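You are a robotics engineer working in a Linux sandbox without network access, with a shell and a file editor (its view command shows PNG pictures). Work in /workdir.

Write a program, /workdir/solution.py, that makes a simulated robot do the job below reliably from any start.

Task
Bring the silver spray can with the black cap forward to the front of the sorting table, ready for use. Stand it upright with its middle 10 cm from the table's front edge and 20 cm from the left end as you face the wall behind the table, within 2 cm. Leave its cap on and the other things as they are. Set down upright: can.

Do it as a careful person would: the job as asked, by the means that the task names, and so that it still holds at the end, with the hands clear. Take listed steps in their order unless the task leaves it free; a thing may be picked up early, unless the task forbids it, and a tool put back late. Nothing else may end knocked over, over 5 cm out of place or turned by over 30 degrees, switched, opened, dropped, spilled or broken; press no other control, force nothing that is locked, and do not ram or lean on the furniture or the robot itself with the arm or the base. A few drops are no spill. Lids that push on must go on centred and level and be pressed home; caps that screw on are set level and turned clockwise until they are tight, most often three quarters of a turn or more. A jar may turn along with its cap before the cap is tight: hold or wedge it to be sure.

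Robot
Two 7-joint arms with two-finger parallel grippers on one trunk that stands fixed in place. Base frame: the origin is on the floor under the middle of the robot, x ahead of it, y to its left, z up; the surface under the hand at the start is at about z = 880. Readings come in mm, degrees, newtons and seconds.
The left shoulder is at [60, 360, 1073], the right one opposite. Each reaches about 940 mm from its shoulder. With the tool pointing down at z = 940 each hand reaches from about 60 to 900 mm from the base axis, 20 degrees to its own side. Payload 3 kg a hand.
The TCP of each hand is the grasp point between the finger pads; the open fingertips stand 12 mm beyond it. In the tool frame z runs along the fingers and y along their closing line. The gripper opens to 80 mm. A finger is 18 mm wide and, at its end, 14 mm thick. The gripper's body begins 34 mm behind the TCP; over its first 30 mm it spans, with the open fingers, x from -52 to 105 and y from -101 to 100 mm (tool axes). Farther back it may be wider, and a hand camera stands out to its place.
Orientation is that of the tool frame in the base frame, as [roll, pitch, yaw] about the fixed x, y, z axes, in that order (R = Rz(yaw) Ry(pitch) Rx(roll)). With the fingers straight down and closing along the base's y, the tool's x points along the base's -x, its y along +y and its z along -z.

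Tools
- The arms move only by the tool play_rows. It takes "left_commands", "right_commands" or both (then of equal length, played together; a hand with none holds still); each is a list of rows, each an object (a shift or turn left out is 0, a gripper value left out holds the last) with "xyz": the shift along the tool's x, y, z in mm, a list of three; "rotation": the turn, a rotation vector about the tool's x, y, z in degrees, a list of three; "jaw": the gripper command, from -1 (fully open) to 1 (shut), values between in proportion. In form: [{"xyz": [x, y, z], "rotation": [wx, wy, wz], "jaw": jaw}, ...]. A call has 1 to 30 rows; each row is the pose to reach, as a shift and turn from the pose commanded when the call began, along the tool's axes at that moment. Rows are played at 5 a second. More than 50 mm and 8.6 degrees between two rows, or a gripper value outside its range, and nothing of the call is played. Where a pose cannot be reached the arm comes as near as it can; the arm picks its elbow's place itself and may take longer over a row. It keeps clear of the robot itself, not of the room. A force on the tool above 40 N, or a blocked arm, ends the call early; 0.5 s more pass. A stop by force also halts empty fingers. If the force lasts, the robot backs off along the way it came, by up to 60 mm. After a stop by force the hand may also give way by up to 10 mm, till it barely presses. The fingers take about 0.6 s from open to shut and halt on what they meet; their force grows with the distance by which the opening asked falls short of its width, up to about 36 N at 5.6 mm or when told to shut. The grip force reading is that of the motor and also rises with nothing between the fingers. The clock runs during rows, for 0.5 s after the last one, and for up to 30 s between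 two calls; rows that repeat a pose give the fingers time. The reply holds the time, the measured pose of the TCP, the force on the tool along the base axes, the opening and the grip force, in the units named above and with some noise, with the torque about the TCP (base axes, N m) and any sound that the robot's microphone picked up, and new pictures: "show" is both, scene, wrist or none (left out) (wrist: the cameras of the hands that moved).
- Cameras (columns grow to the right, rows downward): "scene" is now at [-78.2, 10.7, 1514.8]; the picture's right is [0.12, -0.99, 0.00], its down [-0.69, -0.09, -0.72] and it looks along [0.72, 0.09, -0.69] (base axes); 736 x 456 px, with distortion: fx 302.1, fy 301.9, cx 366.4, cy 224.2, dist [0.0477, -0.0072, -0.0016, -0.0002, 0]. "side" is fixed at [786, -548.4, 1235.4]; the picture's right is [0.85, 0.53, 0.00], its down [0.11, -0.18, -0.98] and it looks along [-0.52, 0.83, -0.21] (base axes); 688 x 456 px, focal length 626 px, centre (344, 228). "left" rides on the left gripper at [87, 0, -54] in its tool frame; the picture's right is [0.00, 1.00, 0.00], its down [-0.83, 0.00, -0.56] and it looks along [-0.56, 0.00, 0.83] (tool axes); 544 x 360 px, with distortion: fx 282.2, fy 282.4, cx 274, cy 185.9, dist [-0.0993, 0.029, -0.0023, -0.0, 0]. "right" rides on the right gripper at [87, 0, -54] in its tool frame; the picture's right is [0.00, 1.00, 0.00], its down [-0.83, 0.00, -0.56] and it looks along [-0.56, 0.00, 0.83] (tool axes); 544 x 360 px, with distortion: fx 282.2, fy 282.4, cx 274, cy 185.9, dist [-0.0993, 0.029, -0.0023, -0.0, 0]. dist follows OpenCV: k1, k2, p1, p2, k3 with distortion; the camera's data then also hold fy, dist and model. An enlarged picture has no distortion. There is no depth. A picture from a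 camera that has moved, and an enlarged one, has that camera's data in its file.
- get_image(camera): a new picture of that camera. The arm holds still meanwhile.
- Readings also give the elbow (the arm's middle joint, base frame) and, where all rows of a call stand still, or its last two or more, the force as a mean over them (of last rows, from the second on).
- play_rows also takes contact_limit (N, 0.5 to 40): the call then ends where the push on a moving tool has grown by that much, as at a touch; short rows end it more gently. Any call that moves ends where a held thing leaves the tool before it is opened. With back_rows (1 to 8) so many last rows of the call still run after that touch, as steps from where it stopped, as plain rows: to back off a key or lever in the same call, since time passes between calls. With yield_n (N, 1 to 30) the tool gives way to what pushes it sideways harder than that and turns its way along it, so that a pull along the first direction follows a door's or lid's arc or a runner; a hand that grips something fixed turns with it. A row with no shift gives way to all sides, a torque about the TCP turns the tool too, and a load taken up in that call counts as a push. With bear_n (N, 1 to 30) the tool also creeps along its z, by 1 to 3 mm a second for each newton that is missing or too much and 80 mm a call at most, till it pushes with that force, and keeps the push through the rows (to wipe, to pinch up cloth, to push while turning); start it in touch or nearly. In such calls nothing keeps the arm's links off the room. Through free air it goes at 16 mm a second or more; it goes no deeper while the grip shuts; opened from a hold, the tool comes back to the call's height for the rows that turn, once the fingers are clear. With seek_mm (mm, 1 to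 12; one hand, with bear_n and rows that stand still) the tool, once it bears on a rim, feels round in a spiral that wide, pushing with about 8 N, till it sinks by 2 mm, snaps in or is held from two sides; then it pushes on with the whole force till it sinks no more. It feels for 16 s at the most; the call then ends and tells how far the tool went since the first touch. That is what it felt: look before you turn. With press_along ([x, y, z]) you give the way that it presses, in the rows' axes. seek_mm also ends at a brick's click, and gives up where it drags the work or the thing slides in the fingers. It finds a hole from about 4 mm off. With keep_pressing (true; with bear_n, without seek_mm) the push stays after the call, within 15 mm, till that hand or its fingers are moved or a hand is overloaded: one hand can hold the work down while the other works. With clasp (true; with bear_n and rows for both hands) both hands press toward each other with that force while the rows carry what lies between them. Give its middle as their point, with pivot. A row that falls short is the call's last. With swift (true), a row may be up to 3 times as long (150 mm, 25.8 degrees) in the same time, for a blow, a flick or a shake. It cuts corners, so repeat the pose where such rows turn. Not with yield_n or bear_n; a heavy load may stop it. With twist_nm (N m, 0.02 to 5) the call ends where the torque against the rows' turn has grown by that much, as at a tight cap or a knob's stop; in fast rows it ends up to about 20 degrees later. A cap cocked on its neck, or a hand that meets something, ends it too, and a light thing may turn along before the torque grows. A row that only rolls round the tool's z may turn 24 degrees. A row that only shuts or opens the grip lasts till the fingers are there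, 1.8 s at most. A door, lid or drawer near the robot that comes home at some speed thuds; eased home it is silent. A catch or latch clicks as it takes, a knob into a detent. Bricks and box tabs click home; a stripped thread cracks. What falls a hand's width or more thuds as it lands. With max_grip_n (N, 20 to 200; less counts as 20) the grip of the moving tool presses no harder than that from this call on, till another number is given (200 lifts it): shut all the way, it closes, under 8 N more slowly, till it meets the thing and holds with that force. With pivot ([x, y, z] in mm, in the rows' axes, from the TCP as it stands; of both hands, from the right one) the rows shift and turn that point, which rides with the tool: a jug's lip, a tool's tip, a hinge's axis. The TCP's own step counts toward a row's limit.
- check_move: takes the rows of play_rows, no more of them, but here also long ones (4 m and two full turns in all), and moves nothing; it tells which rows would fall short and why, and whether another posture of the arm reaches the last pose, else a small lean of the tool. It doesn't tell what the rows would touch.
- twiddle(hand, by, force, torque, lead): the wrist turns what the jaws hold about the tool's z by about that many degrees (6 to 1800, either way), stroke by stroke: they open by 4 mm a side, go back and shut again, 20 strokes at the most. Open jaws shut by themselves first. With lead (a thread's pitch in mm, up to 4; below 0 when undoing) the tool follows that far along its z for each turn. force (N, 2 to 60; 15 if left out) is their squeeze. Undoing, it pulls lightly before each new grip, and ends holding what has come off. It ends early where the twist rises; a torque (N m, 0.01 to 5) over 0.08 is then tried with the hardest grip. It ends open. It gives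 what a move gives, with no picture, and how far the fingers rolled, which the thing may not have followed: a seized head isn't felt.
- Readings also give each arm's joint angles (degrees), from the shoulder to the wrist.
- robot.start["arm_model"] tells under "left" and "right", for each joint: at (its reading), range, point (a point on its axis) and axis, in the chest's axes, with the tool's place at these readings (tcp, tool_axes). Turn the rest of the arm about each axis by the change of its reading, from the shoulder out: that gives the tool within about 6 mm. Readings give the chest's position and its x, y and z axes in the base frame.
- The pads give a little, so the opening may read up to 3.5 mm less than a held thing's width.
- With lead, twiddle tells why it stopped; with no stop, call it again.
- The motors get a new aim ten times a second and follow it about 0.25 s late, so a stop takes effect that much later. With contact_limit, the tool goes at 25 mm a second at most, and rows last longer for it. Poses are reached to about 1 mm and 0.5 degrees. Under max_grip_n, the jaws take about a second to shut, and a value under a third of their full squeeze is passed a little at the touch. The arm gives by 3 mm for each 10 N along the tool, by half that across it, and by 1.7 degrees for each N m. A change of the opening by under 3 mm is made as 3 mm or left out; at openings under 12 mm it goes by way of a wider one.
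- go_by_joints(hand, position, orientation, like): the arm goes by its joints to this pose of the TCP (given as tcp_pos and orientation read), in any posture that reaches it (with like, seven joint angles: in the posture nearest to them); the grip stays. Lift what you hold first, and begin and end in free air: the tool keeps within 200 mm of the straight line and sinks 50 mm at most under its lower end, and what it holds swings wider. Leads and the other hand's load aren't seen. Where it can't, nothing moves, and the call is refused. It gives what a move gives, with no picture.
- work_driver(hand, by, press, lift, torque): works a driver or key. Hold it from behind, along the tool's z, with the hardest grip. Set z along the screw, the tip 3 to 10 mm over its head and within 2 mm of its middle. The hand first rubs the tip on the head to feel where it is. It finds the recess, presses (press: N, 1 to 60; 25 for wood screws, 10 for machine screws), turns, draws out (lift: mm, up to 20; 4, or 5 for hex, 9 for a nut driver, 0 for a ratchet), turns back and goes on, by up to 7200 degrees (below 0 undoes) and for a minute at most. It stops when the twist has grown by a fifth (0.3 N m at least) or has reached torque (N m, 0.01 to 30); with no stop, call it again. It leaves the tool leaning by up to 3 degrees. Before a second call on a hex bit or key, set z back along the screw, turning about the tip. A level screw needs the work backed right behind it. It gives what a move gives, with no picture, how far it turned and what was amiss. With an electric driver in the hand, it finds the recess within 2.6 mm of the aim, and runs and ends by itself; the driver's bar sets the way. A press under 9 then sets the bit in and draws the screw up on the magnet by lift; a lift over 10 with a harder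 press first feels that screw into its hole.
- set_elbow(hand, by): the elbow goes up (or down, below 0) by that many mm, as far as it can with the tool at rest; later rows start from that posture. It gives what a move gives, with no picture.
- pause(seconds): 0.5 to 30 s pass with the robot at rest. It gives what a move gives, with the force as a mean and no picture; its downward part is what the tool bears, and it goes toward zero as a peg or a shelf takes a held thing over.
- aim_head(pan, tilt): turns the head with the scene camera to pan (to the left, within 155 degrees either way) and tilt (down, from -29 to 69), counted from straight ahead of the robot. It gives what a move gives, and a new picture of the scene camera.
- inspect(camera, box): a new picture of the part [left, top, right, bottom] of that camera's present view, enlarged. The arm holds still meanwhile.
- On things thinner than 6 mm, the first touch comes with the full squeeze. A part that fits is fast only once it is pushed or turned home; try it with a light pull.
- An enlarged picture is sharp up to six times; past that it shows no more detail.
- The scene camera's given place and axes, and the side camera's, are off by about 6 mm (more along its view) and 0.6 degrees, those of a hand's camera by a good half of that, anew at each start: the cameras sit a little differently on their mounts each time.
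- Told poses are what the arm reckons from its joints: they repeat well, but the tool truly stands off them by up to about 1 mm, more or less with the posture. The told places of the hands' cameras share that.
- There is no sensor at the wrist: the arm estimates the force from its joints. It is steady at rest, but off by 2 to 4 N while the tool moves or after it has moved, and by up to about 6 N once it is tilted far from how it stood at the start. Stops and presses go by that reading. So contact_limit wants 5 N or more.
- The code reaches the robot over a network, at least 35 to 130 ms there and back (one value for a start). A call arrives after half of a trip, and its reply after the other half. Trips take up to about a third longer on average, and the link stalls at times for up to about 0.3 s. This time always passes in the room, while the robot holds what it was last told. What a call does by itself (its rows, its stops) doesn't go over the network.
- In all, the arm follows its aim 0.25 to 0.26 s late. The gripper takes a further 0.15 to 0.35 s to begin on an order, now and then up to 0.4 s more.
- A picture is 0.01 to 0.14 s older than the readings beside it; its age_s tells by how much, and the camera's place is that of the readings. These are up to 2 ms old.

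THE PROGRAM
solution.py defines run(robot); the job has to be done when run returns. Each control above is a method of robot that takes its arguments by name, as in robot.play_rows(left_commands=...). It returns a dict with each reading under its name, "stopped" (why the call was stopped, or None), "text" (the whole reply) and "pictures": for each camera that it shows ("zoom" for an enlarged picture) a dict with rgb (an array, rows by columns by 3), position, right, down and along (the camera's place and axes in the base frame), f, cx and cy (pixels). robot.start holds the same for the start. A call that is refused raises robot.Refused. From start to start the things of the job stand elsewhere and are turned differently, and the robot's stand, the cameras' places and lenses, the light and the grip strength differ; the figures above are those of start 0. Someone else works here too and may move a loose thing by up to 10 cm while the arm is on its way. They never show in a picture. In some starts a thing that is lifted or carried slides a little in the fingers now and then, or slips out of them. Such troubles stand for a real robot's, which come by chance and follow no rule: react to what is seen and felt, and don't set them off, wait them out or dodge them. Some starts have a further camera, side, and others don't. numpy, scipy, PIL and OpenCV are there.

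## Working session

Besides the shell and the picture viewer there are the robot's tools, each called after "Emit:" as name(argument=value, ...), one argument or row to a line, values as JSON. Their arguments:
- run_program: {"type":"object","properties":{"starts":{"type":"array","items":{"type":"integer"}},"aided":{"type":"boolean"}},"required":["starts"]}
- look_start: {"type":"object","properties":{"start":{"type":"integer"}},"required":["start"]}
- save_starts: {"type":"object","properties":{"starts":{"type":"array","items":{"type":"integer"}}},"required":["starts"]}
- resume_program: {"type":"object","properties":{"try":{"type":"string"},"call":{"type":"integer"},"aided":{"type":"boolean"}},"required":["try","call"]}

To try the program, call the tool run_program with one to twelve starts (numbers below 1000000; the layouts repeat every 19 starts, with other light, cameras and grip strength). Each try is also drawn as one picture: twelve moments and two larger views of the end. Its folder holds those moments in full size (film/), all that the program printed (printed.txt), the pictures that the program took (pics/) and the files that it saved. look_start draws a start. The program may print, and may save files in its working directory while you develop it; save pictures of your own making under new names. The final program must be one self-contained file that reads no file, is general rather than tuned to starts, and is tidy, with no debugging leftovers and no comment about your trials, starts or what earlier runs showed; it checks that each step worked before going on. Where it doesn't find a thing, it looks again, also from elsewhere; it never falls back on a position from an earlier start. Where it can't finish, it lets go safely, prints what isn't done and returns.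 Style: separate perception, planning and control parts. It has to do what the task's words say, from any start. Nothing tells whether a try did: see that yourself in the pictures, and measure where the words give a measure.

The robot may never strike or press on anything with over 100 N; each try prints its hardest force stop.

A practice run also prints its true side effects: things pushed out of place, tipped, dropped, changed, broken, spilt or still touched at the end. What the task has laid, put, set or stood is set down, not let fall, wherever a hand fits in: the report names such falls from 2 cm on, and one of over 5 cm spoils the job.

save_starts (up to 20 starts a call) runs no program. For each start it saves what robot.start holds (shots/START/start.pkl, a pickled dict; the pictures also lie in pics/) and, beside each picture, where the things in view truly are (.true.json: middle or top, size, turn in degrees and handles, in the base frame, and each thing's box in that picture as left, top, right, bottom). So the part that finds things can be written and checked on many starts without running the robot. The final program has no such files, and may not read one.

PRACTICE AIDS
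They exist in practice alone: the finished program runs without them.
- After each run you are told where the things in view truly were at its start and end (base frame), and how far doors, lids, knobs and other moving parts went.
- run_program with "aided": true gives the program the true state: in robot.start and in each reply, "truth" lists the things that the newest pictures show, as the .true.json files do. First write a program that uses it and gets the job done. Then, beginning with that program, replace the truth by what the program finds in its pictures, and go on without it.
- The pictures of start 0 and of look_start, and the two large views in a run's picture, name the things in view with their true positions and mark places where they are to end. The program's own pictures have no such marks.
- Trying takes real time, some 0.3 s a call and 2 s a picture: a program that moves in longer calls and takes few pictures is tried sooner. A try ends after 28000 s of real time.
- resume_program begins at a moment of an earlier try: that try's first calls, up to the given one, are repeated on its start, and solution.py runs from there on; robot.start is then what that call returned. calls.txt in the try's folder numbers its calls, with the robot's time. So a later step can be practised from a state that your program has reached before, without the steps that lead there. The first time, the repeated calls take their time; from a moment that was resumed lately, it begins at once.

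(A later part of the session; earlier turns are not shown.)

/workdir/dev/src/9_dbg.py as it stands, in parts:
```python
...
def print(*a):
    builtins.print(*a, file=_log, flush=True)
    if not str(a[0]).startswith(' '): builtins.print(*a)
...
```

Emit:
run_program(
  starts=[6013,6014,6015,6016,6017,6018,6019,271828,314159,577215,141421,866025],
)

```text
start 6013: the program ran to its end; ended at 77 s after 64 calls; force stops 0; side effects: none; picture: runs/029_start6013/film.png
truly, at the start (base frame, mm): capped cleaner can middle [787.0, 104.0, 962.0], turned 132.0 degrees; sorting table top [660.0, -450.0, 880.0], turned -180.0 degrees; can cap middle [787.0, 104.0, 1063.0], turned 132.0 degrees; parts bin middle [780.0, -330.0, 950.0], turned -90.0 degrees; tied video cable middle [412.0, -170.0, 889.0], turned -100.0 degrees; laptop battery middle [460.0, -450.0, 890.0], turned -75.0 degrees
truly, at the end (base frame, mm): capped cleaner can middle [442.0, 51.0, 962.0], turned 132.0 degrees; sorting table top [660.0, -450.0, 880.0], turned -180.0 degrees; laptop battery middle [460.0, -450.0, 890.0], turned -75.0 degrees
Done: the can stands 2 mm from its place, with its cap on.

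start 6014: the program ran to its end; ended at 94 s after 83 calls; force stops 0; side effects: none; picture: runs/029_start6014/film.png
truly, at the start (base frame, mm): capped cleaner can middle [712.0, 7.0, 962.0], turned -22.0 degrees; can cap middle [712.0, 7.0, 1063.0], turned -22.0 degrees; tied video cable middle [420.0, -143.0, 889.0], turned -100.0 degrees; parts bin middle [730.0, -380.0, 950.0], turned -90.0 degrees; laptop battery middle [410.0, -500.0, 890.0], turned -75.0 degrees
truly, at the end (base frame, mm): capped cleaner can middle [388.0, -1.0, 962.0], turned -22.0 degrees; laptop battery middle [410.0, -500.0, 890.0], turned -75.0 degrees
Setback: the can has slid in the fingers.
Done: the can stands 2 mm from its place, with its cap on.

start 6015: the program ran to its end; ended at 93 s after 85 calls; force stops 0; side effects: none; picture: runs/029_start6015/film.png
truly, at the start (base frame, mm): capped cleaner can middle [703.0, -58.0, 962.0], turned 23.0 degrees; sorting table top [610.0, -450.0, 880.0], turned 180.0 degrees; can cap middle [703.0, -58.0, 1063.0], turned 23.0 degrees; parts bin middle [730.0, -330.0, 950.0], turned -90.0 degrees; tied video cable middle [420.0, -107.0, 889.0], turned -100.0 degrees; laptop battery middle [410.0, -450.0, 890.0], turned -75.0 degrees
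truly, at the end (base frame, mm): capped cleaner can middle [387.0, 47.0, 962.0], turned -26.0 degrees; laptop battery middle [410.0, -450.0, 890.0], turned -75.0 degrees
Setback: the can has slid in the fingers.
Done: the can stands 4 mm from its place, with its cap on.

start 6016: the program ran to its end; ended at 62 s after 54 calls; force stops 0; side effects: none; picture: runs/029_start6016/film.png
truly, at the start (base frame, mm): capped cleaner can middle [622.0, 46.0, 962.0], turned 4.0 degrees; can cap middle [622.0, 46.0, 1063.0], turned 4.0 degrees; tied video cable middle [420.0, -120.0, 889.0], turned -100.0 degrees; parts bin middle [730.0, -380.0, 950.0], turned -90.0 degrees; laptop battery middle [410.0, -500.0, 890.0], turned -75.0 degrees
truly, at the end (base frame, mm): capped cleaner can middle [390.0, -3.0, 962.0], turned 6.0 degrees; laptop battery middle [410.0, -500.0, 890.0], turned -75.0 degrees
Done: the can stands 1 mm from its place, with its cap on.

start 6017: the program ran to its end; ended at 71 s after 64 calls; force stops 0; side effects: none; picture: runs/029_start6017/film.png
truly, at the start (base frame, mm): capped cleaner can middle [706.0, -165.0, 962.0], turned 139.0 degrees; sorting table top [610.0, -500.0, 880.0], turned 180.0 degrees; tied video cable middle [420.0, -304.0, 889.0], turned -100.0 degrees; can cap middle [706.0, -165.0, 1063.0], turned 139.0 degrees; laptop battery middle [410.0, -500.0, 890.0], turned -75.0 degrees; parts bin middle [730.0, -380.0, 950.0], turned -90.0 degrees
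truly, at the end (base frame, mm): capped cleaner can middle [386.0, 0.0, 962.0], turned 124.0 degrees; sorting table top [610.0, -500.0, 880.0], turned 180.0 degrees; laptop battery middle [410.0, -500.0, 890.0], turned -75.0 degrees; tied video cable middle [420.0, -304.0, 889.0], turned -100.0 degrees
Done: the can stands 2 mm from its place, with its cap on.

start 6018: the program ran to its end; ended at 56 s after 48 calls; force stops 0; side effects: none; picture: runs/029_start6018/film.png
truly, at the start (base frame, mm): capped cleaner can middle [463.0, 117.0, 962.0], turned -115.0 degrees; sorting table top [560.0, -500.0, 880.0], turned 180.0 degrees; can cap middle [463.0, 117.0, 1063.0], turned -115.0 degrees; parts bin middle [680.0, -380.0, 950.0], turned -90.0 degrees; tied video cable middle [315.0, -220.0, 889.0], turned -100.0 degrees
truly, at the end (base frame, mm): capped cleaner can middle [338.0, -2.0, 962.0], turned -114.0 degrees; laptop battery middle [360.0, -500.0, 890.0], turned -75.0 degrees
Done: the can stands 2 mm from its place, with its cap on.

start 6019: the program ran to its end; ended at 106 s after 87 calls; force stops 0; side effects: none; picture: runs/029_start6019/film.png
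truly, at the start (base frame, mm): capped cleaner can middle [451.0, 17.0, 962.0], turned -173.0 degrees; sorting table top [610.0, -500.0, 880.0], turned 180.0 degrees; parts bin middle [730.0, -380.0, 950.0], turned -90.0 degrees; can cap middle [451.0, 17.0, 1063.0], turned -173.0 degrees; tied video cable middle [350.0, -220.0, 889.0], turned -100.0 degrees; laptop battery middle [410.0, -500.0, 890.0], turned -75.0 degrees
truly, at the end (base frame, mm): capped cleaner can middle [393.0, -3.0, 962.0], turned -160.0 degrees; laptop battery middle [410.0, -500.0, 890.0], turned -75.0 degrees
Setback: the can has slid in the fingers.
Setback: the can has slid in the fingers.
Done: the can stands 1 mm from its place, with its cap on.

start 271828: the program ran to its end; ended at 54 s after 49 calls; force stops 0; side effects: none; picture: runs/029_start271828/film.png
truly, at the start (base frame, mm): capped cleaner can middle [463.0, 117.0, 962.0], turned -115.0 degrees; can cap middle [463.0, 117.0, 1063.0], turned -115.0 degrees; parts bin middle [680.0, -380.0, 950.0], turned -90.0 degrees; tied video cable middle [315.0, -220.0, 889.0], turned -100.0 degrees
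truly, at the end (base frame, mm): capped cleaner can middle [338.0, -1.0, 962.0], turned -115.0 degrees; laptop battery middle [360.0, -500.0, 890.0], turned -75.0 degrees
Done: the can stands 4 mm from its place, with its cap on.

start 314159: the program ran to its end; ended at 73 s after 63 calls; force stops 0; side effects: none; picture: runs/029_start314159/film.png
truly, at the start (base frame, mm): capped cleaner can middle [706.0, -165.0, 962.0], turned 139.0 degrees; sorting table top [610.0, -500.0, 880.0], turned -180.0 degrees; can cap middle [706.0, -165.0, 1063.0], turned 139.0 degrees; tied video cable middle [420.0, -304.0, 889.0], turned -100.0 degrees; laptop battery middle [410.0, -500.0, 890.0], turned -75.0 degrees; parts bin middle [730.0, -380.0, 950.0], turned -90.0 degrees
truly, at the end (base frame, mm): capped cleaner can middle [388.0, 2.0, 962.0], turned 122.0 degrees; sorting table top [610.0, -500.0, 880.0], turned -180.0 degrees; laptop battery middle [410.0, -500.0, 890.0], turned -75.0 degrees; tied video cable middle [420.0, -304.0, 889.0], turned -100.0 degrees
Done: the can stands 1 mm from its place, with its cap on.

start 577215: the program ran to its end; ended at 55 s after 49 calls; force stops 0; side effects: none; picture: runs/029_start577215/film.png
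truly, at the start (base frame, mm): capped cleaner can middle [463.0, 117.0, 962.0], turned -115.0 degrees; can cap middle [463.0, 117.0, 1063.0], turned -115.0 degrees; parts bin middle [680.0, -380.0, 950.0], turned -90.0 degrees; tied video cable middle [315.0, -220.0, 889.0], turned -100.0 degrees
truly, at the end (base frame, mm): capped cleaner can middle [340.0, -1.0, 962.0], turned -115.0 degrees; laptop battery middle [360.0, -500.0, 890.0], turned -75.0 degrees
Done: the can stands 0 mm from its place, with its cap on.

start 141421: the program ran to its end; ended at 183 s after 164 calls; force stops 0; side effects: none; picture: runs/029_start141421/film.png
truly, at the start (base frame, mm): capped cleaner can middle [815.0, 74.0, 962.0], turned -18.0 degrees; tied video cable middle [420.0, -260.0, 889.0], turned -100.0 degrees; can cap middle [815.0, 74.0, 1063.0], turned -18.0 degrees; parts bin middle [730.0, -380.0, 950.0], turned -90.0 degrees
truly, at the end (base frame, mm): capped cleaner can middle [390.0, -1.0, 962.0], turned -10.0 degrees; laptop battery middle [410.0, -500.0, 890.0], turned -75.0 degrees; tied video cable middle [420.0, -260.0, 889.0], turned -100.0 degrees
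Setback: the can has slid in the fingers.
Setback: the can has slid in the fingers.
Setback: the can has slid in the fingers.
Setback: the can has slid in the fingers.
Done: the can stands 3 mm from its place, with its cap on.

start 866025: the program ran to its end; ended at 52 s after 47 calls; force stops 0; side effects: none; picture: runs/029_start866025/film.png
truly, at the start (base frame, mm): capped cleaner can middle [550.0, 73.0, 962.0], turned -20.0 degrees; can cap middle [550.0, 73.0, 1063.0], turned -20.0 degrees; tied video cable middle [408.0, -220.0, 889.0], turned -100.0 degrees; parts bin middle [780.0, -380.0, 950.0], turned -90.0 degrees; laptop battery middle [460.0, -500.0, 890.0], turned -75.0 degrees
truly, at the end (base frame, mm): capped cleaner can middle [439.0, -1.0, 962.0], turned -24.0 degrees; laptop battery middle [460.0, -500.0, 890.0], turned -75.0 degrees
Done: the can stands 2 mm from its place, with its cap on.
```

View /workdir/runs/029_start141421/film.png

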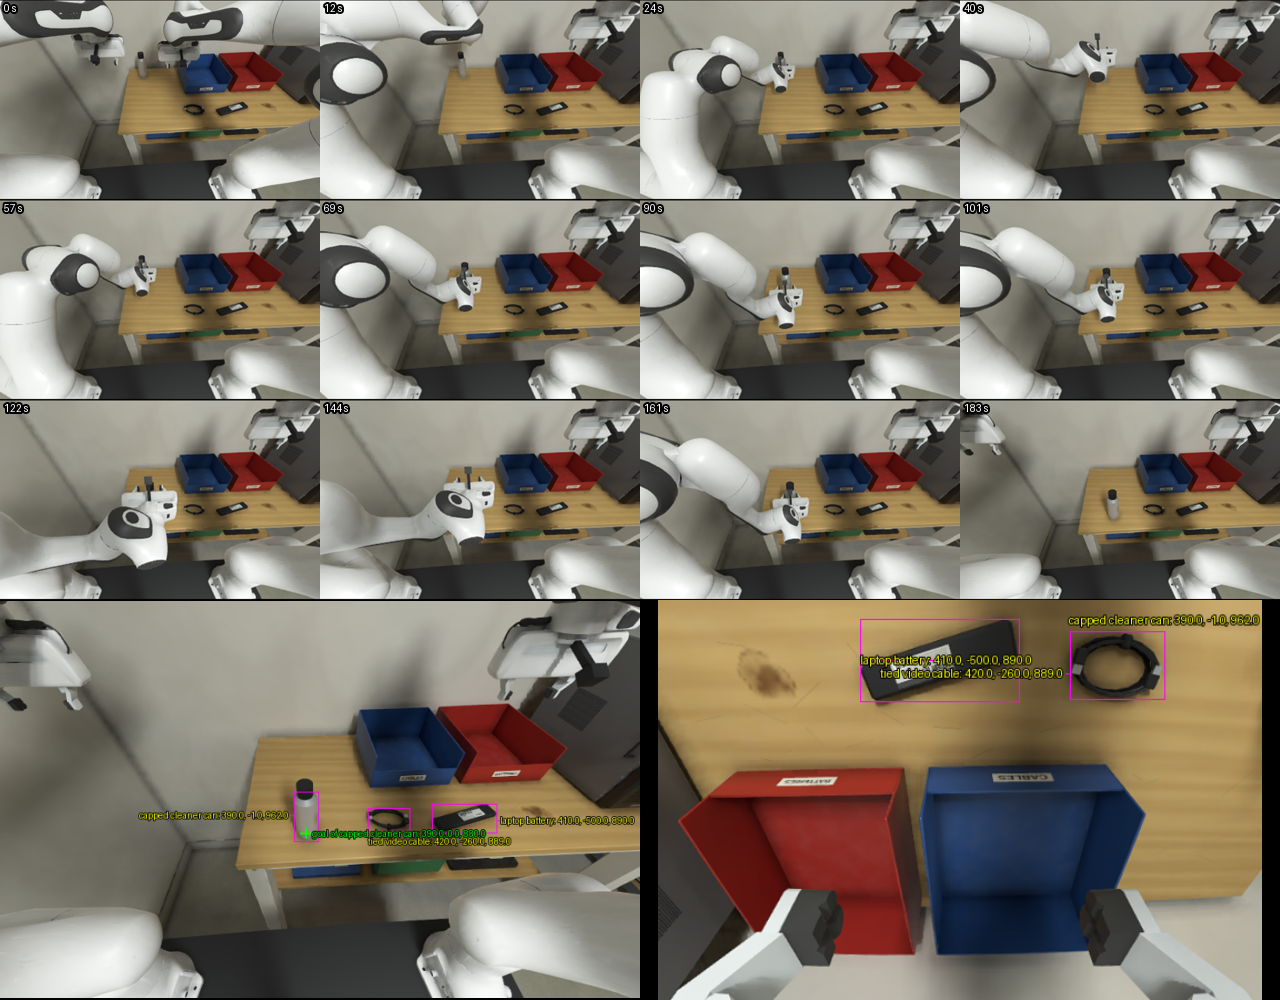

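```bash
cd /workdir; python3 - <<'E'
import numpy as np
G={0:(440,0),1:(390,-50),2:(340,0),3:(390,-50),4:(390,0),5:(440,0),6:(440,0),7:(390,-50),8:(390,0),9:(440,50),10:(390,0),11:(390,50),12:(390,0),13:(390,0),14:(340,0),15:(390,0),16:(390,0),17:(440,-50),18:(440,-50)}
R={6001:(390,-3),6002:(436,-53),6003:(437,-53),6004:(444,0),6005:(394,-45),6006:(341,-3),6007:(389,-50),6008:(389,2),6009:(438,0),6010:(440,-2),6011:(387,-52),6012:(387,-2),6013:(442,51),6014:(388,-1),6015:(387,47),6016:(390,-3),6017:(386,0),6018:(338,-2),6019:(393,-3),271828:(338,-1),314159:(388,2),577215:(340,-1),141421:(390,-1),866025:(439,-1)}
e={s:round(float(np.hypot(*(np.subtract(p,G[s%19])))),1) for s,p in R.items()}
print(e,max(e.values()),sorted({s%19 for s in R}))
E
for r in runs/026_* runs/029_*; do echo -n "$(grep -c Setback $r/printed.txt) "; done; echo; cat runs/026_*/printed.txt runs/029_*/printed.txt | grep -v Done | sort | uniq -c
cmp solution.py runs/029_start141421/solution.py && echo same; grep -nE "open\(|import |print\(|truth|#" solution.py | grep -v "# ---" | cut -c1-130; wc -l solution.py; ls
```

```text
{6001: 3.0, 6002: 5.0, 6003: 4.2, 6004: 4.0, 6005: 6.4, 6006: 3.2, 6007: 1.0, 6008: 2.2, 6009: 2.0, 6010: 2.0, 6011: 3.6, 6012: 3.6, 6013: 2.2, 6014: 2.2, 6015: 4.2, 6016: 3.0, 6017: 4.0, 6018: 2.8, 6019: 4.2, 271828: 2.2, 314159: 2.8, 577215: 1.0, 141421: 1.0, 866025: 1.4} 6.4 [0, 1, 2, 3, 4, 5, 6, 7, 8, 9, 10, 11, 12, 13, 14, 15, 16, 17, 18]
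4 1 1 0 1 0 0 1 2 0 0 0 4 0 0 0 0 1 1 0 0 0 2 0 
     18 Setback: the can has slid in the fingers.
same
10:from contextlib import suppress
11:from dataclasses import dataclass, replace
12:from typing import NamedTuple
14:import cv2
15:import numpy as np
16:from scipy.spatial.transform import Rotation
32:# Geometry. These helpers work alike on single items and on stacks of them.
149:# Perception
152:CAN_LIKENESS = 0.45    # the least score of a sighting, on a scale from 0 to 1
153:LYING_LIKENESS = 0.6   # a white finger with its dark pad looks somewhat like a lying can
156:# The corners of an open finger's dark pad as its hand's camera sees them, in the tool frame.
317:    # From outside the corner, the table's wooden sides would pass for its top.
331:    # Near its foot a bin mirrors the wood and looks almost grey.
462:# Planning
465:GRIP_H = 110.0        # above the can's foot: on the body, and over its centre of mass
466:GRIP_AHEAD = 0.5      # the can's axis lies this far beyond the TCP, and so just clear of the palm
467:STAND_OFF = 150.0     # the straight approach begins this far from the grip
468:HIGH_Z = 1175.0       # with the TCP at this height the whole hand is higher than the can
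469:LIFT = 27.0           # enough to pass over flat things on the table
471:LEFT_ROOM = 590.0     # the arms keep within these distances of the table's left end
478:# The can as it is meant to be held, in the tool frame: along x, with its cap on the camera's side.
481:# The hand as balls: x, y, z in the tool frame, and radius.
837:# Control
840:FAST, BRISK, CAREFUL, GENTLE, SLOW, CREEP = 35.0, 25.0, 15.0, 9.0, 6.0, 3.5   # mm from row to row
843:GRIP_GAP = 2 * CAN_RADIUS - 4   # fingers that shut all the way would flip a slipping can over
964:    def open(self):
972:# The job
976:PATIENCE = 6                    # so many attempts in a row may end before the can is gripped
977:GOOD_ENOUGH = 0.4 * TOLERANCE   # the rest is left for errors of measurement
995:        self.worker = None       # the hand that is at the can
997:        self.held = None         # the can in the worker's tool frame
998:        self.surface = TABLE_Z   # the height at which the can rested when it was taken
1011:                    print(f"Done: the can stands {miss:.0f} mm from its place, with its cap on.")
1016:                print(f"Setback: {setback}.")
1023:            print(f"The hand could not be taken clear of the can: {setback}.")
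1024:        print("Not done: the can was not seen standing upright at its place.")
1026:    # Looking ------------------------------------------------------------------------------------
1085:    # Moving the empty hands ---------------------------------------------------------------------
1100:    # Handling the can ---------------------------------------------------------------------------
1169:        hand.open()
1177 solution.py
dev
pics
runs
shots
solution.py
start0
```

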